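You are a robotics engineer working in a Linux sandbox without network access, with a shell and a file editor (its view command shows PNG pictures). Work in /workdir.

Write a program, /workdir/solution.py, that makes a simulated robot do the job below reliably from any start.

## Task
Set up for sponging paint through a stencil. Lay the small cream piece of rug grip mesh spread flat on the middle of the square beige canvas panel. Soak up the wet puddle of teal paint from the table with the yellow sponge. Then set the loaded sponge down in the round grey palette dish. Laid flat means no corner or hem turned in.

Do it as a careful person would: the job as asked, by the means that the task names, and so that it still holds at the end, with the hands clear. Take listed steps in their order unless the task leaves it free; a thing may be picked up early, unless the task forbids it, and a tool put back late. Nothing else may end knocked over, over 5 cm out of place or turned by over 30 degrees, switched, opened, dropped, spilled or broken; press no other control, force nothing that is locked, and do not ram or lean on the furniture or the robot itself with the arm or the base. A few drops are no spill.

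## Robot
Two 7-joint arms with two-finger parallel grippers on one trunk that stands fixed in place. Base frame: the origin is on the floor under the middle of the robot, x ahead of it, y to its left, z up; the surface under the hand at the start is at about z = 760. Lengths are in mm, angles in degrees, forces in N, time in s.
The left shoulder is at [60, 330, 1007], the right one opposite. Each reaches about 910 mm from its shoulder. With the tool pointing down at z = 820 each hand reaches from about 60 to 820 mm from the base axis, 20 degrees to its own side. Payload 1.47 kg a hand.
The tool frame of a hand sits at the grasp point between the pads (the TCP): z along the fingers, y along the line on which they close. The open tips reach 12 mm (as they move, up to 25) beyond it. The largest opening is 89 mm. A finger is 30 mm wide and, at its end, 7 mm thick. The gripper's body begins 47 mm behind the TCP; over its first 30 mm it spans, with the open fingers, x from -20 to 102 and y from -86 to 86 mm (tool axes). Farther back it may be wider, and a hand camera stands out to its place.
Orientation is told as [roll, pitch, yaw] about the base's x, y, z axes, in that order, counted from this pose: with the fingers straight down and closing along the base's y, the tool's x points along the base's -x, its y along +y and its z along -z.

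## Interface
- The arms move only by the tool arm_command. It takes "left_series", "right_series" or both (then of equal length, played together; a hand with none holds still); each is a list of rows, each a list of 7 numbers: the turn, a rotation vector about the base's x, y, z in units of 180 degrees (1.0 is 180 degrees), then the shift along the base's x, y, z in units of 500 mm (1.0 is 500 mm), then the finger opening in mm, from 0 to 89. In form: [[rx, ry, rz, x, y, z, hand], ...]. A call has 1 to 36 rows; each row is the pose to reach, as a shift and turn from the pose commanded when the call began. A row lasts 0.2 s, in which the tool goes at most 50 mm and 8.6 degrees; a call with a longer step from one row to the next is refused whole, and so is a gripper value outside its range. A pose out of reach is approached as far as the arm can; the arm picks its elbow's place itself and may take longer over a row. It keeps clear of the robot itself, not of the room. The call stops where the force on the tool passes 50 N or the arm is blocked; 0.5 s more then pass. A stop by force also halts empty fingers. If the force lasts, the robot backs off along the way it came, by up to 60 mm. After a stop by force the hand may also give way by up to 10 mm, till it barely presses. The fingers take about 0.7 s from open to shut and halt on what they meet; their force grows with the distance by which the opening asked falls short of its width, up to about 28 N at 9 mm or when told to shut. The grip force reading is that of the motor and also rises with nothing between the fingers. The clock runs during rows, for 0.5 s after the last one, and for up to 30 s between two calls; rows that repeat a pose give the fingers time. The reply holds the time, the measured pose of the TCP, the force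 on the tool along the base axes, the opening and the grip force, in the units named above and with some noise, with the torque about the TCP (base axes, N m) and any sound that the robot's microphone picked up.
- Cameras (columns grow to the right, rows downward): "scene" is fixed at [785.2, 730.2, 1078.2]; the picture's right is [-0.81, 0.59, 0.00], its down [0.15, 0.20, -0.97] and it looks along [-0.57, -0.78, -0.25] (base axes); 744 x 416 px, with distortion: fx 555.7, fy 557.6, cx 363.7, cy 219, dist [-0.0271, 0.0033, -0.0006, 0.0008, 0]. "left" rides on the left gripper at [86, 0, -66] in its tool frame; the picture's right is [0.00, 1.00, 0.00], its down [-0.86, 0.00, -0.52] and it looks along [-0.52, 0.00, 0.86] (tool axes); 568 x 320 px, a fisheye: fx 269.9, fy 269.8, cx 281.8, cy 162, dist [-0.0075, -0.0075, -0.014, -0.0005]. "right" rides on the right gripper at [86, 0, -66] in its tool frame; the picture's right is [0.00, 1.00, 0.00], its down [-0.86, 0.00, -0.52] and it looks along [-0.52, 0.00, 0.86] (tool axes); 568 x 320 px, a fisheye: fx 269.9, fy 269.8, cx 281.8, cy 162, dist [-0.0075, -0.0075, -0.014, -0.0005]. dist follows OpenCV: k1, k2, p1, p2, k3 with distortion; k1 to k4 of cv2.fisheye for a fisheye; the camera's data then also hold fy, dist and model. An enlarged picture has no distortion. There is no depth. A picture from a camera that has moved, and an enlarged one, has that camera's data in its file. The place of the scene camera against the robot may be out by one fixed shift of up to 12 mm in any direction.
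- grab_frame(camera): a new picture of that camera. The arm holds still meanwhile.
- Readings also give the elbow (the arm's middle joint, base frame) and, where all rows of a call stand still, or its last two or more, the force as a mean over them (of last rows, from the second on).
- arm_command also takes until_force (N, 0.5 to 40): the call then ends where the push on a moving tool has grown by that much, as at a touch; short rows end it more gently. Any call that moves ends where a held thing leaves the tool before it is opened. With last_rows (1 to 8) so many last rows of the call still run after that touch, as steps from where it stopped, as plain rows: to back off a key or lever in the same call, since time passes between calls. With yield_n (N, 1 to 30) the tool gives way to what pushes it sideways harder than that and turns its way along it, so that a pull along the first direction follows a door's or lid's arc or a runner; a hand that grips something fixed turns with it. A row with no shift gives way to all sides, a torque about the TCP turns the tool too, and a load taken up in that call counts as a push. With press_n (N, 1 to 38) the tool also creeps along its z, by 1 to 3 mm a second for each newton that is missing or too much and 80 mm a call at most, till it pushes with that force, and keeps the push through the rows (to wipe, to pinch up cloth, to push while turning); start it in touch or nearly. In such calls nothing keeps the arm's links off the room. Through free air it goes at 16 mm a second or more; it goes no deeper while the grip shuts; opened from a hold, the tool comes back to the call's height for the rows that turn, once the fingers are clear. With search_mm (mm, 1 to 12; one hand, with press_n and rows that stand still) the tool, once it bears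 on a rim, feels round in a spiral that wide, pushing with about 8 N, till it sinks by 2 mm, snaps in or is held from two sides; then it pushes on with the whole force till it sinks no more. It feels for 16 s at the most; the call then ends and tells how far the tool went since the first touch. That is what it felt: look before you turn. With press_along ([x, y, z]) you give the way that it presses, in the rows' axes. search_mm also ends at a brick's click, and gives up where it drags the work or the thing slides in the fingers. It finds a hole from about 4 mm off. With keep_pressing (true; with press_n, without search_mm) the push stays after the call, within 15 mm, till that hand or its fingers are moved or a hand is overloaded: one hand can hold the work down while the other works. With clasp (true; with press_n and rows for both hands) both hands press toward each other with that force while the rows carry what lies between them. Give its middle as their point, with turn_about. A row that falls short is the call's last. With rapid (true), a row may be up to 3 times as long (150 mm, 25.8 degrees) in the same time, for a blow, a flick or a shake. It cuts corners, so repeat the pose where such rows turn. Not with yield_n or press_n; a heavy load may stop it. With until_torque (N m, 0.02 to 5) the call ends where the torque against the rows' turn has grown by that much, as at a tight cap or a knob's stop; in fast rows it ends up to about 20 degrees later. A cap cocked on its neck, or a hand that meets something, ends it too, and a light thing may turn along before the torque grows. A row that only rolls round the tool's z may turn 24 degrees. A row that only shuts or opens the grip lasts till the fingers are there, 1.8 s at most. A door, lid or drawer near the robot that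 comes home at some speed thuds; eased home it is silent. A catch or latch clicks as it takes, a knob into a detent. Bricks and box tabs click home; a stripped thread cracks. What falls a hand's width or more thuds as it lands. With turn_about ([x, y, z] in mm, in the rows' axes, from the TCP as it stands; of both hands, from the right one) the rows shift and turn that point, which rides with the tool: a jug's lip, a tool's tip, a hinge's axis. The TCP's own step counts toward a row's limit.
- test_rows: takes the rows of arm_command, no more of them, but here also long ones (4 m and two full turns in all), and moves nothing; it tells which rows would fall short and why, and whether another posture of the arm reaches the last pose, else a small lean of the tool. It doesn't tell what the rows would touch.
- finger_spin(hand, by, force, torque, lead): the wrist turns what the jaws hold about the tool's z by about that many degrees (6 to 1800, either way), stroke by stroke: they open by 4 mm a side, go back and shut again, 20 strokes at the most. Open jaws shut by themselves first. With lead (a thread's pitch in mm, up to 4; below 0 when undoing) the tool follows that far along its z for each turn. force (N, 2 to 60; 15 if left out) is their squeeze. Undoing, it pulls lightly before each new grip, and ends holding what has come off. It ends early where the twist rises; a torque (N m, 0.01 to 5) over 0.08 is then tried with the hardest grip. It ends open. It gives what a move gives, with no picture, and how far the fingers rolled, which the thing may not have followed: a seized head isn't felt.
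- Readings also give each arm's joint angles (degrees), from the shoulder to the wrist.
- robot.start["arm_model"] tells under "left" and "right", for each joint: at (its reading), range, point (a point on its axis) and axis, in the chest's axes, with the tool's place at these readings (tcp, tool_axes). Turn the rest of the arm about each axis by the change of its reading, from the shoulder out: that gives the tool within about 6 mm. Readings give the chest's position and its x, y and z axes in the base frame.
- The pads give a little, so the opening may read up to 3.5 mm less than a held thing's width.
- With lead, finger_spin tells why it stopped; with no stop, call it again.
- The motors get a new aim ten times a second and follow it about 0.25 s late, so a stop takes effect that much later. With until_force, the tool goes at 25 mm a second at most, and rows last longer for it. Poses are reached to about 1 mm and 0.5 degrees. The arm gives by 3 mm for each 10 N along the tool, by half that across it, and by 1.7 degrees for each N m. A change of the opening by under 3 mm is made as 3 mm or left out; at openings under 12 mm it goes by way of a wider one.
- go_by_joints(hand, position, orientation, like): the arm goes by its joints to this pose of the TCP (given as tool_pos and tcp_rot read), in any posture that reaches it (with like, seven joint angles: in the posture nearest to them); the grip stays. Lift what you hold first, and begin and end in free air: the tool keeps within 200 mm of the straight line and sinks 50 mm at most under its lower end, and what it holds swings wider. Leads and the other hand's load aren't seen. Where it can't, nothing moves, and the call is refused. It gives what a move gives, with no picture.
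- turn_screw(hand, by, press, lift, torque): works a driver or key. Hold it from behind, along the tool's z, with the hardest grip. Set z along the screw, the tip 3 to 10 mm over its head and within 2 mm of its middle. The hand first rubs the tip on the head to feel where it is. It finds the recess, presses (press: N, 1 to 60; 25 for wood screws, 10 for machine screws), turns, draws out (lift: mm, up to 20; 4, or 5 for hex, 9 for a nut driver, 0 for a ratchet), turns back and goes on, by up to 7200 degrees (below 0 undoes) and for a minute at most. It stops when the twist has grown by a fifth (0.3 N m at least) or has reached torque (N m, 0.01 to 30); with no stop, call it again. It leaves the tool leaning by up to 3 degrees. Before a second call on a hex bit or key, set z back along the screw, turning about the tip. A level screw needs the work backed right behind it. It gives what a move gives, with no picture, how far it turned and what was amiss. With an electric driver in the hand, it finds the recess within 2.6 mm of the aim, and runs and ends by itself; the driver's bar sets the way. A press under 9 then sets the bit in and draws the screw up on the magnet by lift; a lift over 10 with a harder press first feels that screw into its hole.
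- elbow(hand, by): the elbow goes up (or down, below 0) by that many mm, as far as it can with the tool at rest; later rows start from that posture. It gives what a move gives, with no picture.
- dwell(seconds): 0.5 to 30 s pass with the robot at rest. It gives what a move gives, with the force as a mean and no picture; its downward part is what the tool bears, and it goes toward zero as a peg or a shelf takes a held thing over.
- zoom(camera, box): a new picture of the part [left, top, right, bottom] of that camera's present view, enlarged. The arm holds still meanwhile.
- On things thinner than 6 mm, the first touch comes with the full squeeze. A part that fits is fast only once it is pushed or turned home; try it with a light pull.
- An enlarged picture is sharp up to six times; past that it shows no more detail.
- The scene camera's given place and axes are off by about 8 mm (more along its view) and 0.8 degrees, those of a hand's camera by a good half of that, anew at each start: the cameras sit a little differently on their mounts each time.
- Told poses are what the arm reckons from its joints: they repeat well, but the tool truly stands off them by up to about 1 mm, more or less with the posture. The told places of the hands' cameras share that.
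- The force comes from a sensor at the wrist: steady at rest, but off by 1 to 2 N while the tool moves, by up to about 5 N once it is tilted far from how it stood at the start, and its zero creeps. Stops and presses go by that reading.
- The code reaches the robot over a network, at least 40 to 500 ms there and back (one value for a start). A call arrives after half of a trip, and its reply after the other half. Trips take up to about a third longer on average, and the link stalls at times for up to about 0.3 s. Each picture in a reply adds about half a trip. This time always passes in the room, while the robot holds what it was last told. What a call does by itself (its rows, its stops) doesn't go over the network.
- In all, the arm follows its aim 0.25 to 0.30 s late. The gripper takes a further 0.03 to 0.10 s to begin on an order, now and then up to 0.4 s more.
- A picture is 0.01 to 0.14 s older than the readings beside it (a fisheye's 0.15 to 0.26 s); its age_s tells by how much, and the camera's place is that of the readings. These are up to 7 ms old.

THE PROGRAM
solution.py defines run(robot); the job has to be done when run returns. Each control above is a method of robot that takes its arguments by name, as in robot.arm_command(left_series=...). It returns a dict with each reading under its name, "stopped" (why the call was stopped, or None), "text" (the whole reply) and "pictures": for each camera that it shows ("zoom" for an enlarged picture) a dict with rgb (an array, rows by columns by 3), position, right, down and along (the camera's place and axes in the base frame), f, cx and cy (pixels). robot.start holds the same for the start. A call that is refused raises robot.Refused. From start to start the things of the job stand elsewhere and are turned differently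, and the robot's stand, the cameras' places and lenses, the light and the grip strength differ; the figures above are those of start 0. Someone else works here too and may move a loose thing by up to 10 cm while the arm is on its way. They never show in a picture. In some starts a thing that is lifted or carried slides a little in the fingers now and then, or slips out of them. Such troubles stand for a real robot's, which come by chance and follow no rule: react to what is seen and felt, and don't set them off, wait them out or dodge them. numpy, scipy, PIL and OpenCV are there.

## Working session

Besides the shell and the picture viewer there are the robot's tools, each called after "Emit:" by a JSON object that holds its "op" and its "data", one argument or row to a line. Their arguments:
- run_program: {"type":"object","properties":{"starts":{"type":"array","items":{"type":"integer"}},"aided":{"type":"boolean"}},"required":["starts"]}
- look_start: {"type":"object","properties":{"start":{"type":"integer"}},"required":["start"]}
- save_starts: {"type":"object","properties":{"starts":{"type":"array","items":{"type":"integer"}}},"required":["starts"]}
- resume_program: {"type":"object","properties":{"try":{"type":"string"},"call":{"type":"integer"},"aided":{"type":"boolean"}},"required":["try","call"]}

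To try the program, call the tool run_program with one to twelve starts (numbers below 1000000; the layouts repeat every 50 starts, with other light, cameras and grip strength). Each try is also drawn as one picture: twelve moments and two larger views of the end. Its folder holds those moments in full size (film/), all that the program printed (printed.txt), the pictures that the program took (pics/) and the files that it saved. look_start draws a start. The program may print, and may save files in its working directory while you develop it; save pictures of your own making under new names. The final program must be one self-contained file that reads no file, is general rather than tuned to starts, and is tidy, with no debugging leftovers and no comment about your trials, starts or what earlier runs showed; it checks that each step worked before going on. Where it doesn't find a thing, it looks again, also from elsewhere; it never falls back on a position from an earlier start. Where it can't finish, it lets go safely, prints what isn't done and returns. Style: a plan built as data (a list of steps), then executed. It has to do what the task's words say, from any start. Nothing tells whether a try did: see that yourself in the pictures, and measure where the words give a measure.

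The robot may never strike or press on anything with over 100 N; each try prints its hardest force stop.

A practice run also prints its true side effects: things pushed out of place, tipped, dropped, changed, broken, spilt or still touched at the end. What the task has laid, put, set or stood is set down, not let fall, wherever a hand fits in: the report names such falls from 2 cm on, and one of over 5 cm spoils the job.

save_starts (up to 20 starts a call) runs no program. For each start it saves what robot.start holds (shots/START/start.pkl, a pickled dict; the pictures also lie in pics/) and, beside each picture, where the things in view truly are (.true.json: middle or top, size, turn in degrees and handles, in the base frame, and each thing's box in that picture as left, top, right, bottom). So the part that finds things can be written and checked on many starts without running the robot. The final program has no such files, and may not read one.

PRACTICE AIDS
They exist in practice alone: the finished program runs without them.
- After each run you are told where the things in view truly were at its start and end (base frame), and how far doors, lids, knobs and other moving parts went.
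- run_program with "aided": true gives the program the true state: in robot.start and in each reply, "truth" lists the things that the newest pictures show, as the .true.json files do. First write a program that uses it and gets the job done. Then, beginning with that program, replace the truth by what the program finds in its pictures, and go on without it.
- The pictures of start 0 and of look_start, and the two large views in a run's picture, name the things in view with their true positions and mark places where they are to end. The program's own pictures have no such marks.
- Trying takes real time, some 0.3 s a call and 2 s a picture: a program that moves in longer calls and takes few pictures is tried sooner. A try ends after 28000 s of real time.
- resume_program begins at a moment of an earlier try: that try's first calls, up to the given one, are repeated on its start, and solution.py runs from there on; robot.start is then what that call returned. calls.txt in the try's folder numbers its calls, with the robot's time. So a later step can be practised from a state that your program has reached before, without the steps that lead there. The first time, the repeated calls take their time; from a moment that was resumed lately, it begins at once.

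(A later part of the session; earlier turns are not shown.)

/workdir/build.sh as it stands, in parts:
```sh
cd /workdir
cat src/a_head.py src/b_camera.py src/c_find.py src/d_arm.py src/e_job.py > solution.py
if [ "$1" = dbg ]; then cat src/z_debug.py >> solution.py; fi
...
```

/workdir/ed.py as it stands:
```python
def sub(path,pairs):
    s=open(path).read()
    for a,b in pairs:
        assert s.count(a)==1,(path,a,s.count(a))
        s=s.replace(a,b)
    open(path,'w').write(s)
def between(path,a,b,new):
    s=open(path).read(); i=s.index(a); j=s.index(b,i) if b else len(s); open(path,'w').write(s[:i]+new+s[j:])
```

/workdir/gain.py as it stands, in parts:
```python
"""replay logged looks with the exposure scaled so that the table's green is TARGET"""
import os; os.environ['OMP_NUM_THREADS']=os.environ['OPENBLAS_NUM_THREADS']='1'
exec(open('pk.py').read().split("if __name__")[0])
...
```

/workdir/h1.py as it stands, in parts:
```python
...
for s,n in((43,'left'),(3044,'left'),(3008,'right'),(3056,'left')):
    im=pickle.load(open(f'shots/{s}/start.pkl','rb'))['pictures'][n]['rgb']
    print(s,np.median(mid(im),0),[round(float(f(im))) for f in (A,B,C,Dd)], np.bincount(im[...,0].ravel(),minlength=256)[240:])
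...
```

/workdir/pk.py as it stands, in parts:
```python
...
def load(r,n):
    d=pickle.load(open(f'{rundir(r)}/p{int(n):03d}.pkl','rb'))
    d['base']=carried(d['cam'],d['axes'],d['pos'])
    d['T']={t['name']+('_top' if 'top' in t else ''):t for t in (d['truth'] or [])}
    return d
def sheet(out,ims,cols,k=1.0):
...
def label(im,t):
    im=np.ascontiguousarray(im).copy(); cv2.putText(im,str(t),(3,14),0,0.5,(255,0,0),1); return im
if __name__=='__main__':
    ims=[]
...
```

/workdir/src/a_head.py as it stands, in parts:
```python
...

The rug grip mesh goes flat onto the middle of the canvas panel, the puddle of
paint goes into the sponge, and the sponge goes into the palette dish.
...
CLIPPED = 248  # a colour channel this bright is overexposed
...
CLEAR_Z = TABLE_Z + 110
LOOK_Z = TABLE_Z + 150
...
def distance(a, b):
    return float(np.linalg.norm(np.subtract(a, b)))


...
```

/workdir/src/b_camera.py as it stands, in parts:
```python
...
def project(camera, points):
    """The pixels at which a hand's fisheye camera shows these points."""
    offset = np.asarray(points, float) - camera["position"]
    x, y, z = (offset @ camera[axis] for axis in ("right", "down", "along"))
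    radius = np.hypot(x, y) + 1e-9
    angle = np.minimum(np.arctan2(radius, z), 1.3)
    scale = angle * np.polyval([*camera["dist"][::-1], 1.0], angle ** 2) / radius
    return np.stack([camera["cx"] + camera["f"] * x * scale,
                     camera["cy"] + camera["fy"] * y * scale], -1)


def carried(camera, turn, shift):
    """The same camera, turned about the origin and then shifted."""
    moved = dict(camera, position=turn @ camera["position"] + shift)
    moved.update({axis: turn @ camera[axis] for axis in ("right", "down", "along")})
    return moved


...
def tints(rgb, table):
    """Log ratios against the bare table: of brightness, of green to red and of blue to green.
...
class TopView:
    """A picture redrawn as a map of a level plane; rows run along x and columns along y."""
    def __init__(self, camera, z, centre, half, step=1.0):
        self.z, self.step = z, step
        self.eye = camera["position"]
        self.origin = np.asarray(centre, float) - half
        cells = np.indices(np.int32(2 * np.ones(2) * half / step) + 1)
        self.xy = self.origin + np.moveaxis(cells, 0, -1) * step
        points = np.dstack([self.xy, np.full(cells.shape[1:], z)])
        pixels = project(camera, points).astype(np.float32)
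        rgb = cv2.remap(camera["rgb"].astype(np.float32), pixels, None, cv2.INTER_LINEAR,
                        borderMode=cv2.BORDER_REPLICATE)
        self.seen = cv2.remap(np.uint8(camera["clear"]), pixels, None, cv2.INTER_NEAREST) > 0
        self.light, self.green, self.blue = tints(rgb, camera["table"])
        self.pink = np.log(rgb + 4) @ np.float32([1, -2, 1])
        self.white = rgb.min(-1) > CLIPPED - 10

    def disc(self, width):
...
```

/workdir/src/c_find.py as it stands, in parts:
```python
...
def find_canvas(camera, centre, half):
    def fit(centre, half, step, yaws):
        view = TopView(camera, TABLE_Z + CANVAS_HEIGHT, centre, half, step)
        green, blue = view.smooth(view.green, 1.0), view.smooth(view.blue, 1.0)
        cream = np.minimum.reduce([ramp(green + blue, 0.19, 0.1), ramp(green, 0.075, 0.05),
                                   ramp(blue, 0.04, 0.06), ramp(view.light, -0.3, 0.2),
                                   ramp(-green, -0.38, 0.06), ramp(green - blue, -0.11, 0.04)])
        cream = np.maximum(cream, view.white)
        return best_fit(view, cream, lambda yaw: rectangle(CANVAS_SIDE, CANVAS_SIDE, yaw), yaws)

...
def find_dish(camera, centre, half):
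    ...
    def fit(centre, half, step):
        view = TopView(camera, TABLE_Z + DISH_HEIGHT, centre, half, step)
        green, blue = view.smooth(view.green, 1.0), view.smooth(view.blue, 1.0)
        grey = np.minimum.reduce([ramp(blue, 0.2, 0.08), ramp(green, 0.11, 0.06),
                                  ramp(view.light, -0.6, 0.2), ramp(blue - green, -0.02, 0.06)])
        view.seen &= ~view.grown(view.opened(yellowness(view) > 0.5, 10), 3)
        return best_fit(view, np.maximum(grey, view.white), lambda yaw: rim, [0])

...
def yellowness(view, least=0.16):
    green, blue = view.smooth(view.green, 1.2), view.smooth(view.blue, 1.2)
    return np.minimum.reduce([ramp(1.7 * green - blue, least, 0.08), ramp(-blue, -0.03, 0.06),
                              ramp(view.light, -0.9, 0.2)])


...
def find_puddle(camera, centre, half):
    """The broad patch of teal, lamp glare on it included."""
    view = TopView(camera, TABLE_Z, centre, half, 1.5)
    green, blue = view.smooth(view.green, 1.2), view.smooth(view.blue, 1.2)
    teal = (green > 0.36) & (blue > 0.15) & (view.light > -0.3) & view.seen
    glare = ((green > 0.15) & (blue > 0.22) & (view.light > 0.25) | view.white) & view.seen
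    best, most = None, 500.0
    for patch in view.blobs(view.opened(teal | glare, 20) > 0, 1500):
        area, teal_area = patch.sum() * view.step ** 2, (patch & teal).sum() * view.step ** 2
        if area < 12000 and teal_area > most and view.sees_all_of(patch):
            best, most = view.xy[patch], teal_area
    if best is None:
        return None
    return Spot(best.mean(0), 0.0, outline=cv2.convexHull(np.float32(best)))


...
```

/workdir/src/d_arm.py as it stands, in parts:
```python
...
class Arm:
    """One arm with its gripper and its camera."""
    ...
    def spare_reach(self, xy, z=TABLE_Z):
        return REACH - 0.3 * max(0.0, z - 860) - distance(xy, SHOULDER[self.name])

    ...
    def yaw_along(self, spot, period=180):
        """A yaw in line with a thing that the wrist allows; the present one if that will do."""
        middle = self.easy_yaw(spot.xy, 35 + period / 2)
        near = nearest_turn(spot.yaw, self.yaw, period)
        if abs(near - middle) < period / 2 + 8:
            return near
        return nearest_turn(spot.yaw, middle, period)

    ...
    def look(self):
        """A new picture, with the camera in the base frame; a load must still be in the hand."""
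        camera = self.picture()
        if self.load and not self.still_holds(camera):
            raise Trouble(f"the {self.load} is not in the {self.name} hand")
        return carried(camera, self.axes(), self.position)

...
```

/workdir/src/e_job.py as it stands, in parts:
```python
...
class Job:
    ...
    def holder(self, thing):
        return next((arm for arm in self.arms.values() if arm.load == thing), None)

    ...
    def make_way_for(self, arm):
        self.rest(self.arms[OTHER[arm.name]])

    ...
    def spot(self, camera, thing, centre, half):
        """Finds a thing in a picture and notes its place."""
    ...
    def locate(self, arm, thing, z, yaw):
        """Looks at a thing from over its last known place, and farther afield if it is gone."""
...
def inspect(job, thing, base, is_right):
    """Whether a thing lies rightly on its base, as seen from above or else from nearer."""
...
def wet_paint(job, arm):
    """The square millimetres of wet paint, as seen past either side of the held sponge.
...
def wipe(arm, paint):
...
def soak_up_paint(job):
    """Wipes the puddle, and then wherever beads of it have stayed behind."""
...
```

View /workdir/v/t.png

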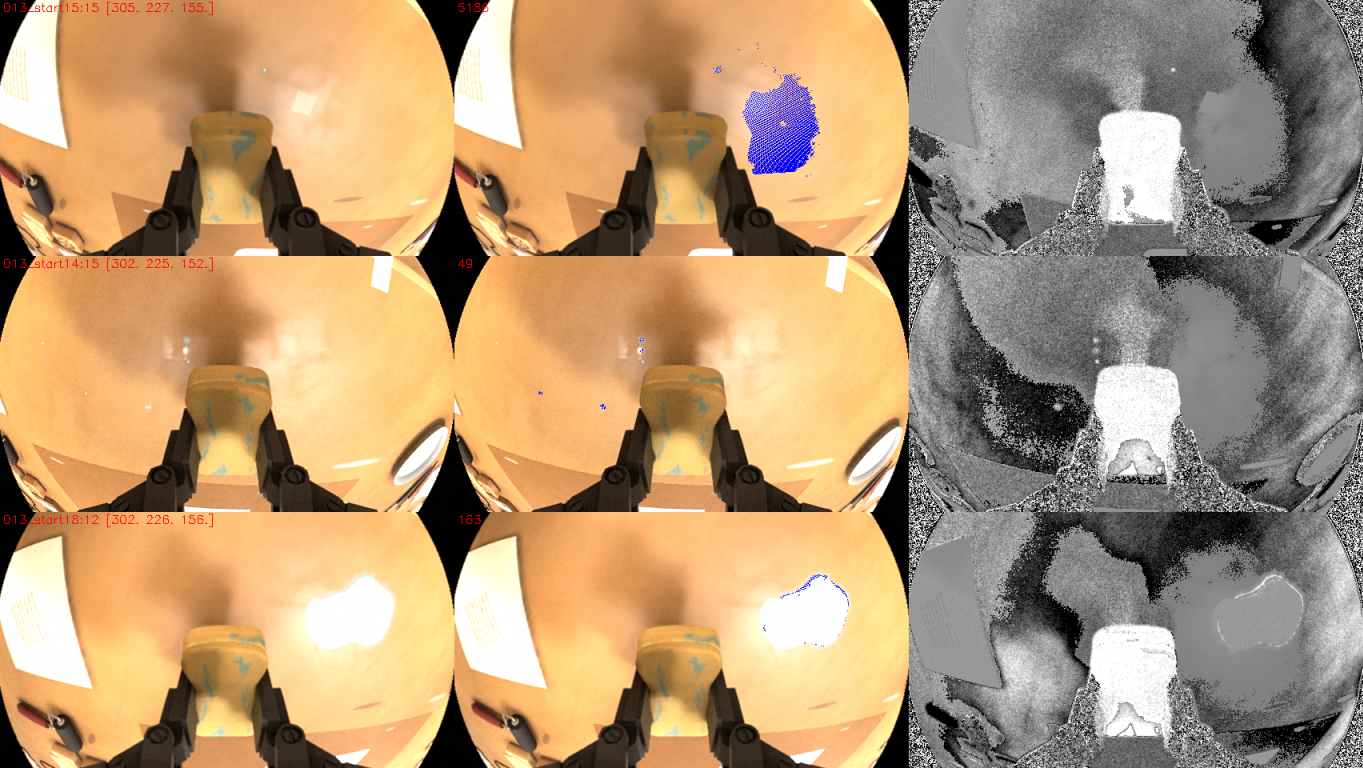

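```bash
cd /workdir && python3 - <<'E'
from ed import *
between('src/b_camera.py','def tints','class TopView','''def tints(rgb, table):
    """Log ratios against the bare table: of brightness, of green to red and of blue to green.

    An overexposed red is guessed from the other channels, up to what is usual for their hue.
    """
    red, light, blue = np.moveaxis(np.log((rgb + 4.0) / (table + 4)), -1, 0)
    blue = blue - light
    guess = np.minimum(light - 0.8 * blue, np.interp(blue, [-0.4, 0, 0.05], [-0.16, 0.04, 0.15]))
    red = np.where(rgb[..., 0] > CLIPPED, np.maximum(red, guess), red)
    return light, light - red, blue


''')
between('src/e_job.py','def inspect','def mesh_is_laid','''def inspect(job, thing, base, is_right):
    """Whether a thing lies rightly on its base: seen from above, closer, or by the other hand."""
    arms = sorted(job.arms.values(), key=lambda arm: -arm.spare_reach(job.places[base].xy))
    for arm, z in product(arms, (LOOK_Z, CLEAR_Z)):
        job.make_way_for(arm)
        under = job.locate(arm, base, z, arm.yaw_along(job.places[base], 90))
        upper = job.spot(arm.look(), thing, under.xy, 140)
        if upper and is_right(upper, distance(upper.xy, under.xy)):
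            return True
    return False


''')
between('src/e_job.py','def soak_up_paint','def paint_is_gone','''def soak_up_paint(job):
    """Wipes the whole puddle, and then wherever beads of it have stayed behind."""
    arm = job.holder("sponge")
    wipe(arm, np.vstack([wet_paint(job, arm), *job.places["puddle"].outline]))
    beads = wet_paint(job, arm)
    if len(beads):
        wipe(arm, beads)


''')
E
time python3 gain.py 0 110 200 226
```

```text
== target 0.0
canvas         54/54 min 0.83 
dish           37/37 min 0.78 
holds_mesh     36/36  
holds_sponge   145/145  
mesh           38/38 min 0.77 
mesh_on        36/36 min 0.51 
over_canvas    18/18  
over_dish      17/18  [('016_start34', [183, 183], None)]
over_mesh      18/18  
over_puddle    18/18  
over_sponge    18/18  
sponge         36/36 min 0.78 
sponge_on      18/18 min 0.86 
teal_big       36/36  
teal_small     72/72  
== target 110.0
canvas         54/54 min 0.84 
dish           37/37 min 0.79 
holds_mesh     36/36  
holds_sponge   145/145  
mesh           38/38 min 0.76 
mesh_on        36/36 min 0.39 
over_canvas    18/18  
over_dish      17/18  [('016_start34', [183, 183], None)]
over_mesh      18/18  
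over_puddle    18/18  
over_sponge    18/18  
sponge         36/36 min 0.78 
sponge_on      18/18 min 0.86 
teal_big       36/36  
teal_small     72/72  
== target 200.0
canvas         53/54 min 0.79 [('013_start18:6', None, 0.75)]
dish           37/37 min 0.78 
holds_mesh     36/36  
holds_sponge   145/145  
mesh           38/38 min 0.39 
mesh_on        24/36 min 0.47 [('013_start14:8', 12.0, -0.68), ('013_start14:22', None, None), ('013_start15:9', None, None)]
over_canvas    18/18  
over_dish      17/18  [('016_start34', [182, 183], None)]
over_mesh      18/18  
over_puddle    18/18  
over_sponge    17/18  [('013_start16', [None, None], None)]
sponge         36/36 min 0.73 
sponge_on      18/18 min 0.89 
teal_big       34/36  [('013_start18:13', 2614, 4333), ('016_start35:12', 2477, 3850)]
teal_small     72/72  
== target 226.0
canvas         54/54 min 0.82 
dish           33/37 min 0.76 [('013_start16:19', None, 0.74), ('013_start18:19', None, 0.72), ('016_start30:19', None, 0.75)]
holds_mesh     36/36  
holds_sponge   145/145  
mesh           38/38 min 0.41 
mesh_on        10/36 min 0.30 [('013_start14:8', None, None), ('013_start14:22', None, None), ('013_start15:9', None, None)]
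over_canvas    18/18  
over_dish      17/18  [('016_start34', [None, 183], None)]
over_mesh      18/18  
over_puddle    8/18  [('013_start15', [None, None], None), ('013_start16', [None, None], None), ('013_start17', [None, None], None)]
over_sponge    15/18  [('013_start16', [None, None], None), ('013_start19', [63, None], None), ('016_start30', [None, None], None)]
sponge         33/36 min 0.34 [('013_start19:9', None, 0.22), ('016_start34:10', None, 0.41), ('016_start35:9', None, 0.53)]
sponge_on      17/18 min 0.60 [('013_start18:20', 6.8, 0.56)]
teal_big       24/36  [('013_start15:14', 1977, 4235), ('013_start18:12', 160, 4306), ('013_start18:13', 1237, 4333)]
teal_small     71/72  [('016_start30:15', 15, 49)]
real	3m31.082s
user	6m38.900s
sys	0m7.919s
```

```bash
cd /workdir && cat > h5.py <<'E'
"""false finds on the saved start pictures"""
import os,json; os.environ['OMP_NUM_THREADS']=os.environ['OPENBLAS_NUM_THREADS']='1'
import sys
SRC=sys.argv[1]
exec(open('pk.py').read().split("if __name__")[0].replace("src/",SRC+"/"))
from multiprocessing import Pool
cv2.setNumThreads(1)
F={"canvas panel": find_canvas, "sponge": find_sponge,"palette": find_dish}
def one(D):
    s=pickle.load(open(D+'/start.pkl','rb')); T={}
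    for f in glob.glob(D+'/pics/*.true.json'):
        for t in json.load(open(f))['things']:
            if 'centre' in t: T[t['name']]=np.array(t['centre'][:2])
    out=[]
    class R:
        def grab_frame(self,camera): return s
    for n in('left','right'):
        arm=Arm(R(),dict(s),n); c=arm.look()
        for th,f in F.items():
            r=f(c,np.array([460,c['position'][1]]),np.array([270,440]))
            out.append((th,D[6:]+n[0],None if r is None else (round(distance(r.xy,T[th])) if th in T else 999),r and r.xy.round().tolist(),int(c['table'][1])))
    return out
if __name__=='__main__':
    with Pool(2) as p: R=sum(p.map(one,sorted(glob.glob('shots/*'))),[])
    for th in F:
        Q=[r for r in R if r[0]==th]
        print(th,'found',sum(r[2] is not None and r[2]<25 for r in Q),'of',len(Q),'false',[r[1:] for r in Q if r[2] is not None and r[2]>=25])
E
time python3 h5.py src_v3; python3 h5.py src
```

```text
canvas panel found 149 of 240 false []
sponge found 227 of 240 false []
palette found 97 of 240 false [('11l', 999, [394.0, 450.0], 133), ('15l', 999, [439.0, 572.0], 139), ('2006l', 999, [490.0, 559.0], 158), ('2009l', 999, [391.0, 525.0], 137), ('2011l', 999, [393.0, 449.0], 149), ('2013l', 999, [442.0, 498.0], 138), ('2014l', 999, [555.0, 383.0], 152), ('23l', 999, [424.0, 488.0], 168), ('26l', 999, [419.0, 382.0], 153), ('28l', 999, [435.0, 526.0], 176), ('3006l', 999, [487.0, 554.0], 143), ('3007l', 999, [397.0, 500.0], 155), ('3009l', 999, [397.0, 527.0], 170), ('3011l', 999, [389.0, 450.0], 146), ('3013l', 999, [441.0, 497.0], 150), ('3014l', 999, [555.0, 382.0], 177), ('3022l', 999, [373.0, 526.0], 140), ('3025l', 999, [418.0, 456.0], 150), ('3039l', 999, [342.0, 566.0], 160), ('3043l', 999, [467.0, 431.0], 138), ('3045l', 999, [356.0, 588.0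], 136), ('3059l', 999, [396.0, 528.0], 157), ('37l', 999, [438.0, 544.0], 120), ('39l', 999, [341.0, 563.0], 137), ('5l', 999, [529.0, 402.0], 151), ('9l', 999, [392.0, 526.0], 137)]
canvas panel found 144 of 240 false []
sponge found 227 of 240 false []
palette found 97 of 240 false [('11l', 999, [394.0, 450.0], 133), ('15l', 999, [439.0, 572.0], 139), ('2006l', 999, [490.0, 559.0], 158), ('2009l', 999, [391.0, 525.0], 137), ('2011l', 999, [393.0, 449.0], 149), ('2013l', 999, [442.0, 498.0], 138), ('2014l', 999, [555.0, 383.0], 152), ('23l', 999, [424.0, 488.0], 168), ('26l', 999, [419.0, 382.0], 153), ('28l', 999, [435.0, 526.0], 176), ('3006l', 999, [487.0, 554.0], 143), ('3007l', 999, [397.0, 500.0], 155), ('3009l', 999, [397.0, 527.0], 170), ('3011l', 999, [389.0, 450.0], 146), ('3013l', 999, [441.0, 497.0], 150), ('3014l', 999, [555.0, 381.0], 177), ('3022l', 999, [373.0, 526.0], 140), ('3025l', 999, [418.0, 456.0], 150), ('3039l', 999, [342.0, 566.0], 160), ('3043l', 999, [467.0, 431.0], 138), ('3045l', 999, [356.0, 588.0], 136), ('3059l', 999, [396.0, 528.0], 157), ('37l', 999, [438.0, 544.0], 120), ('39l', 999, [341.0, 563.0], 137), ('5l', 999, [529.0, 402.0], 151), ('9l', 999, [392.0, 526.0], 137)]
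real	0m39.332s
user	1m10.648s
sys	0m2.624s
```

```bash
cd /workdir && cat > h6.py <<'E'
import pickle,glob,numpy as np,cv2
def mod(d):
    g={}; exec(''.join(open(f'{d}/{n}.py').read() for n in('a_head','b_camera','c_find','d_arm')),g); return g
A,B=mod('src_v3'),mod('src'); ims=[]
for g in(A,B):
    def wrap(g=g,f=g['best_fit']):
        def bf(v,e,*a,**k):
            r=f(v,e,*a,**k); g['last']=(r[1],e*v.seen,r[0]); return r
        g['best_fit']=bf
    wrap()
for D in sorted(glob.glob('shots/*')):
    s=pickle.load(open(D+'/start.pkl','rb'))
    class R:
        def grab_frame(self,camera): return s
    for n in('left','right'):
        c=B['Arm'](R(),dict(s),n).look()
        r=[g['find_canvas'](c,np.array([460,c['position'][1]]),np.array([270,440])) for g in(A,B)]
        if (r[0] is None)!=(r[1] is None):
            print(D,n,c['table'],[round(g['last'][0],2) for g in(A,B)],[g['last'][2].xy.round() for g in(A,B)])
            ims.append(np.hstack([cv2.resize(c['rgb'][...,::-1],(445,251))]+[np.dstack([np.uint8(g['last'][1]*255)]*3) for g in(A,B)]))
while len(ims)%2: ims.append(ims[0]*0)
cv2.imwrite('v/t.png',cv2.resize(np.vstack([np.hstack(ims[i:i+2]) for i in range(0,min(len(ims),10),2)]),None,fx=.8,fy=.8))
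E
python3 h6.py
```

```text
shots/12 left [202. 160. 110.] [np.float32(0.95), np.float32(0.5)] [array([ 424., -259.]), array([692., 137.])]
shots/2003 left [186. 144.  97.] [np.float32(0.94), np.float32(0.61)] [array([ 374., -311.]), array([644.,  83.])]
shots/2003 right [161. 121.  81.] [np.float32(0.96), np.float32(0.6)] [array([ 375., -311.]), array([641.,  92.])]
shots/3040 left [189. 143.  97.] [np.float32(0.95), np.float32(0.58)] [array([ 370., -262.]), array([632., 141.])]
shots/3044 right [159. 119.  77.] [np.float32(0.95), np.float32(0.48)] [array([ 426., -359.]), array([697.,  30.])]
```

View /workdir/v/t.png

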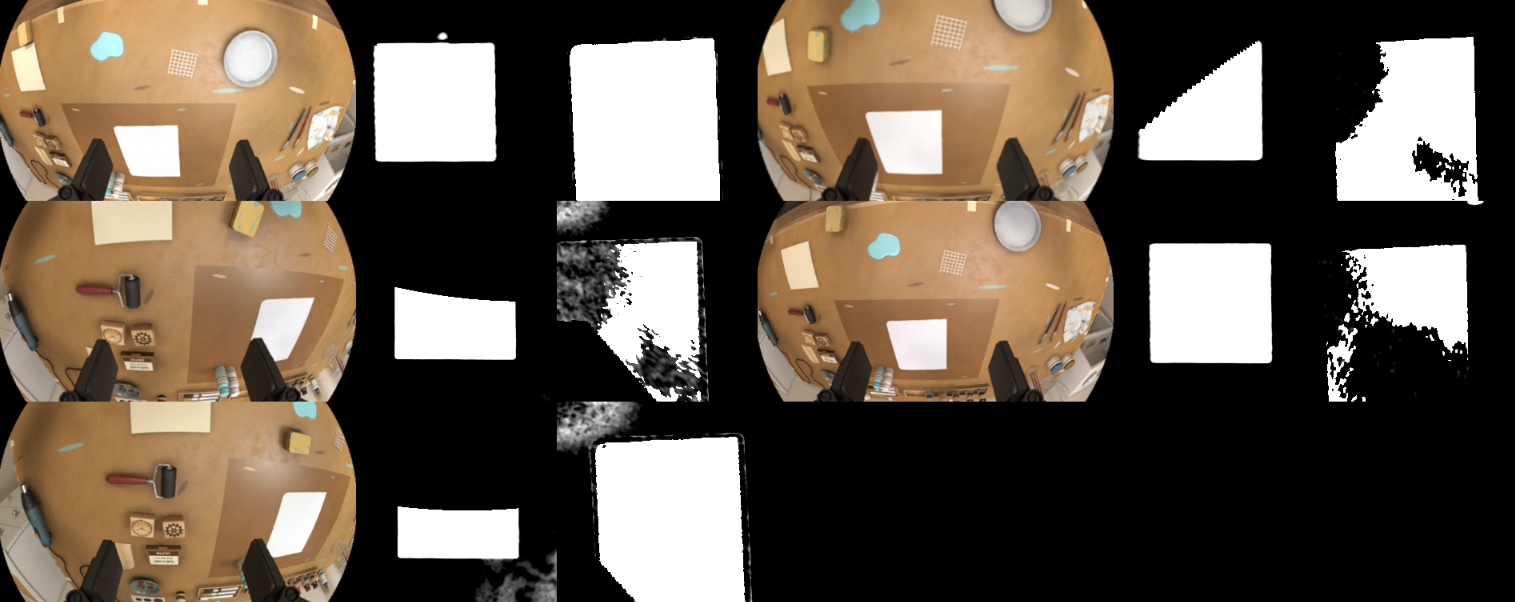

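```bash
cd /workdir && python3 - <<'E'
from ed import *
sub('src/b_camera.py',[("""        self.white = rgb.min(-1) > CLIPPED - 10
""","""        self.washed_out = (rgb.min(-1) > CLIPPED - 10) & (camera["table"][2] > CLIPPED / 2)
""")])
sub('src/c_find.py',[("np.maximum(cream, view.white)","np.maximum(cream, view.washed_out)"),
("np.maximum(grey, view.white)","grey"),("| view.white) & view.seen","| view.washed_out) & view.seen")])
E
python3 h5.py src | cut -c1-150; python3 gain.py 175 226; sh build.sh dbg; awk 'length>100' src/[a-e]*.py
```

```text
canvas panel found 149 of 240 false []
sponge found 227 of 240 false []
palette found 97 of 240 false [('11l', 999, [394.0, 450.0], 133), ('15l', 999, [439.0, 572.0], 139), ('2006l', 999, [490.0, 559.0], 158), ('2009l', 99
== target 175.0
canvas         54/54 min 0.82 
dish           37/37 min 0.78 
holds_mesh     36/36  
holds_sponge   145/145  
mesh           38/38 min 0.73 
mesh_on        33/36 min 0.51 [('013_start14:22', 8.5, 0.1), ('013_start19:8', 8.0, -31.74), ('013_start19:22', 8.6, 0.09)]
over_canvas    18/18  
over_dish      17/18  [('016_start34', [183, 183], None)]
over_mesh      18/18  
over_puddle    18/18  
over_sponge    18/18  
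sponge         36/36 min 0.75 
sponge_on      18/18 min 0.86 
teal_big       36/36  
teal_small     72/72  
== target 226.0
canvas         54/54 min 0.82 
dish           33/37 min 0.76 [('013_start16:19', None, 0.74), ('013_start18:19', None, 0.72), ('016_start30:19', None, 0.75)]
holds_mesh     36/36  
holds_sponge   145/145  
mesh           38/38 min 0.41 
mesh_on        10/36 min 0.30 [('013_start14:8', None, None), ('013_start14:22', None, None), ('013_start15:9', None, None)]
over_canvas    18/18  
over_dish      17/18  [('016_start34', [None, 183], None)]
over_mesh      18/18  
over_puddle    8/18  [('013_start15', [None, None], None), ('013_start16', [None, None], None), ('013_start17', [None, None], None)]
over_sponge    15/18  [('013_start16', [None, None], None), ('013_start19', [63, None], None), ('016_start30', [None, None], None)]
sponge         33/36 min 0.34 [('013_start19:9', None, 0.22), ('016_start34:10', None, 0.41), ('016_start35:9', None, 0.53)]
sponge_on      17/18 min 0.60 [('013_start18:20', 6.8, 0.56)]
teal_big       24/36  [('013_start15:14', 1977, 4235), ('013_start18:12', 160, 4306), ('013_start18:13', 1237, 4333)]
teal_small     71/72  [('016_start30:15', 15, 49)]
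```

Emit:
{"op": "run_program", "data": {
  "starts": [43,3044,3008,3056],
  "aided": false
}}

```text
start 43: the program ran to its end; ended at 200 s after 112 calls; force stops 0; side effects: none; picture: runs/025_start43/film.png
truly, at the start (base frame, mm): rug grip mesh middle [445.0, 120.0, 761.0], its own corners [[422.0, 153.0, 761.0], [411.0, 98.0, 761.0], [472.0, 86.0, 761.0], [483.0, 141.0, 761.0]], 100% lying open; canvas face top [425.0, -360.0, 764.0], turned -90.0 degrees; sponge middle [312.0, -246.0, 774.0]; palette top [471.0, 434.0, 764.0], turned -86.0 degrees; canvas panel middle [425.0, -360.0, 762.0], turned -90.0 degrees; brayer roller middle [600.0, -365.0, 775.0], turned to 0.3 degrees (shut 0.0, open 360.0); palette middle [471.0, 434.0, 769.0], turned -86.0 degrees; brayer middle [595.0, -431.0, 771.0], turned 86.0 degrees; journal page middle [749.0, 18.0, 761.0], its own corners [[620.0, 109.0, 761.0], [631.0, -73.0, 761.0], [873.0, -63.0, 761.0], [870.0, 119.0, 761.0]], 100% lying open; craft mat middle [753.0, 10.0, 760.0], its own corners [[550.0, 262.0, 760.0], [550.0, -242.0, 760.0], [956.0, -242.0, 760.0], [956.0, 262.0, 760.0]], 100% lying open; gear stamp middle [715.0, -355.0, 773.0], turned -86.0 degrees
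truly, at the end (base frame, mm): rug grip mesh middle [424.0, -359.0, 765.0], its own corners [[454.0, -332.0, 765.0], [399.0, -329.0, 765.0], [394.0, -391.0, 765.0], [450.0, -395.0, 765.0]], 100% lying open; canvas face top [425.0, -360.0, 764.0], turned -90.0 degrees; sponge middle [477.0, 170.0, 774.0]; palette top [471.0, 434.0, 764.0], turned -86.0 degrees; canvas panel middle [425.0, -360.0, 762.0], turned -90.0 degrees; palette middle [471.0, 434.0, 769.0], turned -86.0 degrees; brayer middle [595.0, -431.0, 771.0], turned 86.0 degrees; brayer roller middle [600.0, -365.0, 775.0], turned to 0.3 degrees (shut 0.0, open 360.0)
truly, parts that move: brayer roller turns from 0 (shut) to 360 (open) degrees: 0.3 at the start, 0.3 to 0.3 on the way, 0.3 at the end; white paint flip lid turns from 0 (shut) to 160 (open) degrees: -0 at the start, -0 to -0 on the way, -0 at the end; teal paint flip lid turns from 0 (shut) to 160 (open) degrees: -0 at the start, -0 to -0 on the way, -0 at the end; sepia ink pad lid turns from 0 (shut) to 170 (open) degrees: -0 at the start, -0 to -0 on the way, -0 at the end
setback: pick up the sponge: the sponge does not stay in view
setback: pick up the sponge: the rows must be a list of 1 to 36 entries
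setback: pick up the sponge: the rows must be a list of 1 to 36 entries
setback: pick up the sponge: the rows must be a list of 1 to 36 entries
setback: pick up the sponge: the rows must be a list of 1 to 36 entries
setback: pick up the sponge: the rows must be a list of 1 to 36 entries
not done or not confirmed: pick up the sponge; soak up the puddle; set the sponge down in the dish; see that the mesh has stayed in place; clear the hands

start 3044: the program ran to its end; ended at 180 s after 104 calls; force stops 0; side effects: none; picture: runs/025_start3044/film.png
truly, at the start (base frame, mm): rug grip mesh middle [445.0, 120.0, 761.0], its own corners [[422.0, 153.0, 761.0], [411.0, 98.0, 761.0], [472.0, 86.0, 761.0], [483.0, 141.0, 761.0]], 100% lying open; canvas face top [425.0, -360.0, 764.0], turned -90.0 degrees; sponge middle [494.0, -82.0, 774.0]; palette top [344.0, 367.0, 764.0], turned 90.0 degrees; brayer roller middle [600.0, -365.0, 775.0], turned to 0.3 degrees (shut 0.0, open 360.0); brayer middle [595.0, -431.0, 771.0], turned 86.0 degrees; canvas panel middle [425.0, -360.0, 762.0], turned -90.0 degrees; gear stamp middle [715.0, -355.0, 773.0], turned -86.0 degrees; clock stamp middle [710.0, -430.0, 773.0], turned -97.0 degrees; palette middle [344.0, 367.0, 769.0], turned 90.0 degrees; sepia ink pad lid middle [824.0, -385.0, 776.0], turned to -0.0 degrees (shut 0.0, open 170.0); sepia ink pad middle [827.0, -385.0, 767.0], turned -90.0 degrees; teal paint flip lid middle [872.0, -146.0, 855.0], turned to -0.0 degrees (shut 0.0, open 160.0); plywood tag middle [845.0, -515.0, 761.0], turned -93.0 degrees; paint bottle middle [873.0, -145.0, 805.0], turned -23.0 degrees; journal page middle [749.0, 18.0, 761.0], its own corners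 [[620.0, 109.0, 761.0], [631.0, -73.0, 761.0], [873.0, -63.0, 761.0], [870.0, 119.0, 761.0]], 100% lying open
truly, at the end (base frame, mm): rug grip mesh middle [426.0, -359.0, 765.0], its own corners [[453.0, -329.0, 765.0], [397.0, -331.0, 765.0], [400.0, -393.0, 765.0], [455.0, -391.0, 765.0]], 100% lying open; canvas face top [425.0, -360.0, 764.0], turned -90.0 degrees; sponge middle [343.0, 365.0, 778.0]; palette top [344.0, 367.0, 764.0], turned 90.0 degrees; palette middle [344.0, 367.0, 769.0], turned 90.0 degrees; canvas panel middle [425.0, -360.0, 762.0], turned -90.0 degrees; brayer middle [595.0, -431.0, 771.0], turned 86.0 degrees; brayer roller middle [600.0, -365.0, 775.0], turned to 0.3 degrees (shut 0.0, open 360.0)
truly, parts that move: brayer roller turns from 0 (shut) to 360 (open) degrees: 0.3 at the start, 0.3 to 0.3 on the way, 0.3 at the end; sepia ink pad lid turns from 0 (shut) to 170 (open) degrees: -0 at the start, -0 to -0 on the way, -0 at the end; teal paint flip lid turns from 0 (shut) to 160 (open) degrees: -0 at the start, -0 to -0 on the way, -0 at the end

start 3008: the program ran to its end; ended at 183 s after 107 calls; force stops 0; side effects: none; picture: runs/025_start3008/film.png
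truly, at the start (base frame, mm): rug grip mesh middle [495.0, 220.0, 761.0], its own corners [[472.0, 253.0, 761.0], [461.0, 198.0, 761.0], [522.0, 186.0, 761.0], [534.0, 241.0, 761.0]], 100% lying open; canvas face top [475.0, -260.0, 764.0], turned -90.0 degrees; sponge middle [567.0, 111.0, 774.0]; palette top [398.0, 414.0, 764.0], turned -63.0 degrees; palette middle [398.0, 414.0, 769.0], turned -63.0 degrees; canvas panel middle [475.0, -260.0, 762.0], turned -90.0 degrees; journal page middle [799.0, 118.0, 761.0], its own corners [[670.0, 209.0, 761.0], [681.0, 27.0, 761.0], [923.0, 37.0, 761.0], [920.0, 219.0, 761.0]], 100% lying open; craft mat middle [803.0, 110.0, 760.0], its own corners [[600.0, 362.0, 760.0], [600.0, -142.0, 760.0], [1006.0, -142.0, 760.0], [1006.0, 362.0, 760.0]], 100% lying open
truly, at the end (base frame, mm): rug grip mesh middle [474.0, -258.0, 765.0], its own corners [[504.0, -232.0, 765.0], [449.0, -226.0, 765.0], [443.0, -288.0, 765.0], [498.0, -294.0, 765.0]], 100% lying open; canvas face top [475.0, -260.0, 764.0], turned -90.0 degrees; sponge middle [400.0, 412.0, 778.0]; palette top [398.0, 414.0, 764.0], turned -63.0 degrees; palette middle [398.0, 414.0, 769.0], turned -63.0 degrees; canvas panel middle [475.0, -260.0, 762.0], turned -90.0 degrees; brayer middle [645.0, -331.0, 771.0], turned 86.0 degrees
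truly, parts that move: brayer roller turns from 0 (shut) to 360 (open) degrees: 0.3 at the start, 0.3 to 0.3 on the way, 0.3 at the end; white paint flip lid turns from 0 (shut) to 160 (open) degrees: -0 at the start, -0 to -0 on the way, -0 at the end; teal paint flip lid turns from 0 (shut) to 160 (open) degrees: -0 at the start, -0 to -0 on the way, -0 at the end; sepia ink pad lid turns from 0 (shut) to 170 (open) degrees: -0 at the start, -0 to -0 on the way, -0 at the end

start 3056: the program ran to its end; ended at 171 s after 97 calls; force stops 0; side effects: none; picture: runs/025_start3056/film.png
truly, at the start (base frame, mm): rug grip mesh middle [495.0, 170.0, 761.0], its own corners [[472.0, 203.0, 761.0], [461.0, 148.0, 761.0], [522.0, 136.0, 761.0], [533.0, 191.0, 761.0]], 100% lying open; canvas face top [475.0, -310.0, 764.0], turned -90.0 degrees; sponge middle [414.0, -175.0, 774.0]; palette top [493.0, 560.0, 764.0], turned 39.0 degrees; canvas panel middle [475.0, -310.0, 762.0], turned -90.0 degrees; palette middle [493.0, 560.0, 769.0], turned 39.0 degrees
truly, at the end (base frame, mm): rug grip mesh middle [473.0, -307.0, 765.0], its own corners [[504.0, -282.0, 765.0], [449.0, -275.0, 765.0], [441.0, -337.0, 765.0], [497.0, -344.0, 765.0]], 100% lying open; canvas face top [475.0, -310.0, 764.0], turned -90.0 degrees; sponge middle [493.0, 558.0, 778.0]; palette top [493.0, 560.0, 764.0], turned 39.0 degrees; canvas panel middle [475.0, -310.0, 762.0], turned -90.0 degrees; palette middle [493.0, 560.0, 769.0], turned 39.0 degrees; brayer middle [645.0, -381.0, 771.0], turned 86.0 degrees; brayer roller middle [650.0, -315.0, 775.0], turned to 0.3 degrees (shut 0.0, open 360.0)
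truly, parts that move: brayer roller turns from 0 (shut) to 360 (open) degrees: 0.3 at the start, 0.3 to 0.3 on the way, 0.3 at the end; white paint flip lid turns from 0 (shut) to 160 (open) degrees: -0 at the start, -0 to -0 on the way, -0 at the end; teal paint flip lid turns from 0 (shut) to 160 (open) degrees: -0 at the start, -0 to -0 on the way, -0 at the end; sepia ink pad lid turns from 0 (shut) to 170 (open) degrees: -0 at the start, -0 to -0 on the way, -0 at the end
```

```bash
cd /workdir && ls runs | tail -5 && grep -n "done\|setback" runs/025_start43/log.txt; awk '/done: lay the mesh/{f=1} f' runs/025_start43/log.txt | cut -c1-170 | tail -n +28 | head -90
```

```text
020_start49
025_start3008
025_start3044
025_start3056
025_start43
15:done: find the things
31:done: pick up the mesh
49:done: lay the mesh flat on the middle of the canvas
89:setback: pick up the sponge: the sponge does not stay in view
157:setback: pick up the sponge: the rows must be a list of 1 to 36 entries
158:setback: pick up the sponge: the rows must be a list of 1 to 36 entries
159:setback: pick up the sponge: the rows must be a list of 1 to 36 entries
160:setback: pick up the sponge: the rows must be a list of 1 to 36 entries
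161:setback: pick up the sponge: the rows must be a list of 1 to 36 entries
163:not done or not confirmed: pick up the sponge; soak up the puddle; set the sponge down in the dish; see that the mesh has stayed in place; clear the hands
   82.1 r n10  [329.4, -429.4, 1059.7] [-0.2, -0.1, -70.4] F[0.0, 0.3, -0.4] gap 88.8 gf 0.0 j7 -96.5 
   86.1 l n16  [311.1, -248.2, 909.7] [-0.3, -0.4, 121.2] F[-0.3, 0.2, 0.0] gap 88.8 gf 0.0 j7 20.9 
   PIC 17 left 
   SPOT sponge ([328.7, -155.1], -31.0, '') 
   88.0 l n4  [328.7, -154.2, 910.0] [0.1, 0.5, 149.0] F[-0.6, -0.6, 0.7] gap 88.8 gf 0.1 j7 39.7 
   PIC 18 left 
   SPOT sponge None 
   89.8 l n4  [327.7, -155.0, 969.7] [0.1, 24.9, 148.9] F[0.4, -0.3, 0.3] gap 88.8 gf 0.1 j7 51.3 
   PIC 19 left 
   SPOT sponge ([397.9, -249.8], 0.0, '') 
   95.2 l n21  [398.9, -249.9, 910.4] [-0.3, 0.2, -0.1] F[0.0, -0.4, -0.2] gap 88.8 gf 0.1 j7 -105.4 
   PIC 20 left 
   SPOT sponge ([314.3, -249.1], -59.0, '') 
setback: pick up the sponge: the sponge does not stay in view
   99.7 l n17  [314.7, -248.9, 910.0] [0.4, 0.1, 121.2] F[0.8, -0.2, -0.1] gap 88.8 gf 0.1 j7 17.5 
   PIC 21 left 
   SPOT sponge ([328.0, -153.4], -26.0, '') 
   101.8 l n5  [327.4, -154.2, 909.2] [0.2, 0.0, 153.7] F[-0.1, -0.2, 0.1] gap 88.8 gf 0.0 j7 41.4 
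   PIC 22 left 
   SPOT sponge None 
   103.8 l n4  [328.2, -153.0, 970.7] [-0.3, 24.7, 154.1] F[0.7, 0.3, 0.0] gap 88.8 gf 0.0 j7 57.4 
   PIC 23 left 
   SPOT sponge None 
   109.0 l n21  [374.6, 229.5, 1084.7] [-0.1, 9.3, 2.6] F[-0.2, 0.1, -0.3] gap 88.8 gf 0.0 j7 -152.4 
   PIC 24 left 
   112.0 r n10  [375.8, -230.4, 1085.3] [0.0, 8.8, -2.6] F[-0.1, -0.7, -0.2] gap 88.8 gf 0.1 j7 -138.2 
   PIC 25 right 
   SPOT sponge None 
   SPOT sponge ([311.6, -247.9], -59.0, '') 
   115.3 r n10  [329.0, -429.8, 1059.6] [0.3, 0.2, -70.1] F[0.0, 0.1, -0.2] gap 88.8 gf 0.1 j7 -96.8 
   119.2 l n16  [311.7, -248.0, 910.5] [-0.1, -0.3, 121.3] F[0.5, -0.2, 0.1] gap 88.8 gf 0.1 j7 8.5 
   PIC 26 left 
   SPOT sponge None 
   121.3 l n4  [311.7, -248.0, 970.5] [-0.2, 25.2, 120.9] F[0.9, -0.6, 0.7] gap 88.8 gf 0.0 j7 13.1 
   PIC 27 left 
   SPOT sponge None 
   125.6 l n16  [374.5, 230.3, 1084.9] [0.1, 8.8, 2.3] F[0.2, -0.5, -0.2] gap 88.8 gf 0.1 j7 -153.0 
   PIC 28 left 
   128.6 r n10  [375.3, -230.4, 1085.3] [0.0, 8.7, -2.7] F[0.0, -0.2, -0.3] gap 88.8 gf 0.1 j7 -138.0 
   PIC 29 right 
   SPOT sponge ([314.0, -249.7], -52.0, '') 
   SPOT sponge ([311.5, -248.2], -59.0, '') 
   131.8 r n10  [329.7, -430.0, 1059.4] [-0.2, 0.4, -70.1] F[0.0, -0.1, -0.2] gap 88.8 gf 0.0 j7 -96.9 
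   135.8 l n16  [311.5, -248.0, 908.9] [0.1, 0.0, 121.0] F[0.3, 0.3, -0.8] gap 88.8 gf 0.1 j7 8.1 
   PIC 30 left 
   SPOT sponge None 
   137.7 l n4  [311.8, -248.0, 970.3] [-0.2, 25.1, 120.9] F[0.7, 0.0, 0.2] gap 88.8 gf 0.1 j7 13.0 
   PIC 31 left 
   SPOT sponge None 
   142.0 l n16  [375.1, 230.4, 1085.2] [0.0, 9.1, 2.2] F[0.2, -0.6, -0.2] gap 88.8 gf 0.1 j7 -153.2 
   PIC 32 left 
   145.0 r n10  [375.4, -230.1, 1085.1] [0.3, 8.7, -2.3] F[0.3, 0.0, -0.1] gap 88.8 gf 0.0 j7 -138.3 
   PIC 33 right 
   SPOT sponge ([311.5, -247.3], -54.0, '') 
   SPOT sponge ([310.7, -248.9], -54.0, '') 
   148.2 r n10  [329.5, -429.5, 1060.0] [-0.1, 0.0, -70.0] F[0.1, 0.0, -0.2] gap 88.8 gf 0.1 j7 -96.8 
   152.4 l n17  [311.1, -249.1, 910.3] [-0.1, -0.2, 126.4] F[0.1, 0.7, -0.4] gap 88.8 gf 0.0 j7 13.9 
   PIC 34 left 
   SPOT sponge ([319.2, -341.4], 48.0, '') 
   156.8 l n17  [328.8, 430.0, 1059.9] [0.0, 0.2, 69.9] F[0.2, -0.4, 0.8] gap 88.8 gf 0.1 j7 -96.7 
   159.4 r n9  [319.4, -341.6, 909.8] [-0.1, 0.2, -132.1] F[0.0, -0.1, -0.1] gap 88.8 gf 0.1 j7 -32.9 
   PIC 35 right 
   SPOT sponge ([312.7, -245.7], -57.0, '') 
   162.6 r n11  [312.5, -245.6, 909.8] [-0.1, -0.4, -56.8] F[0.1, -0.2, -0.2] gap 88.8 gf 0.1 j7 -82.9 
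   PIC 36 right 
   SPOT sponge ([311.2, -246.0], -59.0, '') 
   164.1 r n2  [311.4, -246.4, 838.7] [-0.1, 0.4, -59.3] F[0.1, -0.1, 0.0] gap 88.8 gf 0.0 j7 -81.5 
   PIC 37 right 
   SPOT sponge ([311.9, -246.0], -59.0, '') 
   165.7 r n3  [311.6, -245.5, 838.7] [0.2, -0.1, -58.8] F[-0.1, 0.0, -0.2] gap 58.0 gf 0.0 j7 -81.3 
   167.3 r n4  [312.1, -245.7, 796.9] [0.0, 0.0, -58.9] F[0.0, -0.2, 0.1] gap 58.0 gf 0.1 j7 -82.0 
   169.8 r n4  [311.7, -245.3, 797.4] [0.2, -0.1, -58.8] F[0.1, -0.3, 2.2] gap 33.6 gf 4.9 j7 -81.8 
   171.1 r n3  [312.0, -245.6, 831.3] [-0.2, 0.2, -58.8] F[-0.1, 0.0, -0.3] gap 33.3 gf 3.8 j7 -81.2 
   175.4 r n18  [477.1, 170.0, 831.9] [0.0, -0.2, 0.0] F[-0.4, -0.4, -0.1] gap 33.3 gf 4.1 j7 -139.9 
   176.8 r n3  [477.0, 169.3, 810.5] [0.0, -0.2, 0.2] F[-0.1, -0.2, 0.1] gap 33.3 gf 3.6 j7 -140.4 
   179.0 r n10 {'until_force': 1.5} [476.4, 170.0, 798.8] [0.0, -0.2, 0.3] F[-0.1, -0.2, 1.1] gap 33.6 gf 4.0 j7 -141.1 stopped in row 8 (right hand): the force on the to
   180.5 r n4  [476.6, 169.7, 798.5] [0.2, 0.2, 0.2] F[0.0, -0.1, -0.2] gap 58.0 gf 0.0 j7 -141.3 
   182.1 r n4  [476.2, 169.3, 849.5] [-0.4, -0.1, 0.2] F[-0.1, 0.0, -0.3] gap 58.0 gf 0.1 j7 -139.5 
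   183.2 r n1  [477.2, 170.1, 870.8] [0.4, 0.0, 0.2] F[-0.2, -0.3, 0.1] gap 58.0 gf 0.1 j7 -139.4 
   187.2 r n16  [329.3, -430.5, 1059.0] [-0.3, 0.1, -70.5] F[0.0, 0.1, 0.0] gap 88.8 gf 0.0 j7 -96.5 
   191.2 l n15  [476.7, 169.8, 910.4] [0.1, 0.0, -179.7] F[-0.1, -0.1, 0.2] gap 88.8 gf 0.2 j7 21.4 
setback: pick up the sponge: the rows must be a list of 1 to 36 entries
setback: pick up the sponge: the rows must be a list of 1 to 36 entries
setback: pick up the sponge: the rows must be a list of 1 to 36 entries
setback: pick up the sponge: the rows must be a list of 1 to 36 entries
setback: pick up the sponge: the rows must be a list of 1 to 36 entries
   199.6 l n34  [329.9, 429.9, 1059.5] [-0.2, -0.1, 70.3] F[0.2, -0.1, 0.3] gap 88.8 gf 0.1 j7 175.4 
not done or not confirmed: pick up the sponge; soak up the puddle; set the sponge down in the dish; see that the mesh has stayed in place; clear the hands
```

```bash
cd /workdir && cat > h7.py <<'E'
exec(open('pk.py').read().split("if __name__")[0])
ims=[]
for a in sys.argv[1:]:
    D,n,x,y=a.split(':'); d=pickle.load(open(f'runs/{D}/p{int(n):03d}.pkl','rb')); c=carried(d['cam'],d['axes'],d['pos'])
    v=TopView(c,788,np.array([float(x),float(y)]),150,1.0)
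    top=cv2.remap(c['rgb'],project(c,np.dstack([v.xy,np.full(v.xy.shape[:2],788.)])).astype(np.float32),None,cv2.INTER_LINEAR)
    g=lambda i,k:np.uint8(np.clip(128+i*k,0,255))
    print(a,c['table'],'centre',top[145:155,145:155].mean((0,1)))
    ims+=[label(top,a),g(v.light,400),g(v.green,400),g(v.blue,400),np.uint8(yellowness(v)*255)]
sheet('v/t.png',ims,5,1.0)
E
python3 h7.py 025_start43:17:312:-246 025_start43:19:312:-246 025_start43:26:312:-246 025_start43:34:312:-246; grep -c . runs/025_start3044/log.txt; grep "SPOT sponge\|TEAL\|SPOT dish" runs/025_start3044/log.txt | cut -c1-60 | tr '\n' ';'
```

```text
025_start43:17:312:-246 [291.4 226.  158. ] centre [254.26 254.4  188.65]
025_start43:19:312:-246 [291.4 226.  158. ] centre [254.12 254.08 193.12]
025_start43:26:312:-246 [291.4 226.  158. ] centre [254.55 254.39 188.38]
025_start43:34:312:-246 [291.4 226.  158. ] centre [254.34 254.35 201.36]
158
   SPOT dish ([343.0, 364.9], 0.0, '') ;   SPOT dish None ;   SPOT sponge ([497.0, -86.4], -89.0, '') ;   SPOT sponge ([493.5, -83.8], -87.0, '') ;   SPOT sponge ([492.8, -80.9], -89.0, '') ;   SPOT sponge ([493.5, -81.0], -87.0, '') ;   TEAL 3750;   TEAL 4379;   TEAL 5;   TEAL 1;   TEAL 0;   TEAL 0;   SPOT dish None ;   SPOT dish ([343.0, 367.9], 0.0, '') ;   SPOT dish None ;   SPOT dish ([343.0, 368.9], 0.0, '') ;   SPOT dish ([344.0, 365.9], 0.0, '') ;   SPOT dish ([345.0, 366.9], 0.0, '') ;   SPOT sponge ([343.2, 365.8], 57.0, '') ;
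```

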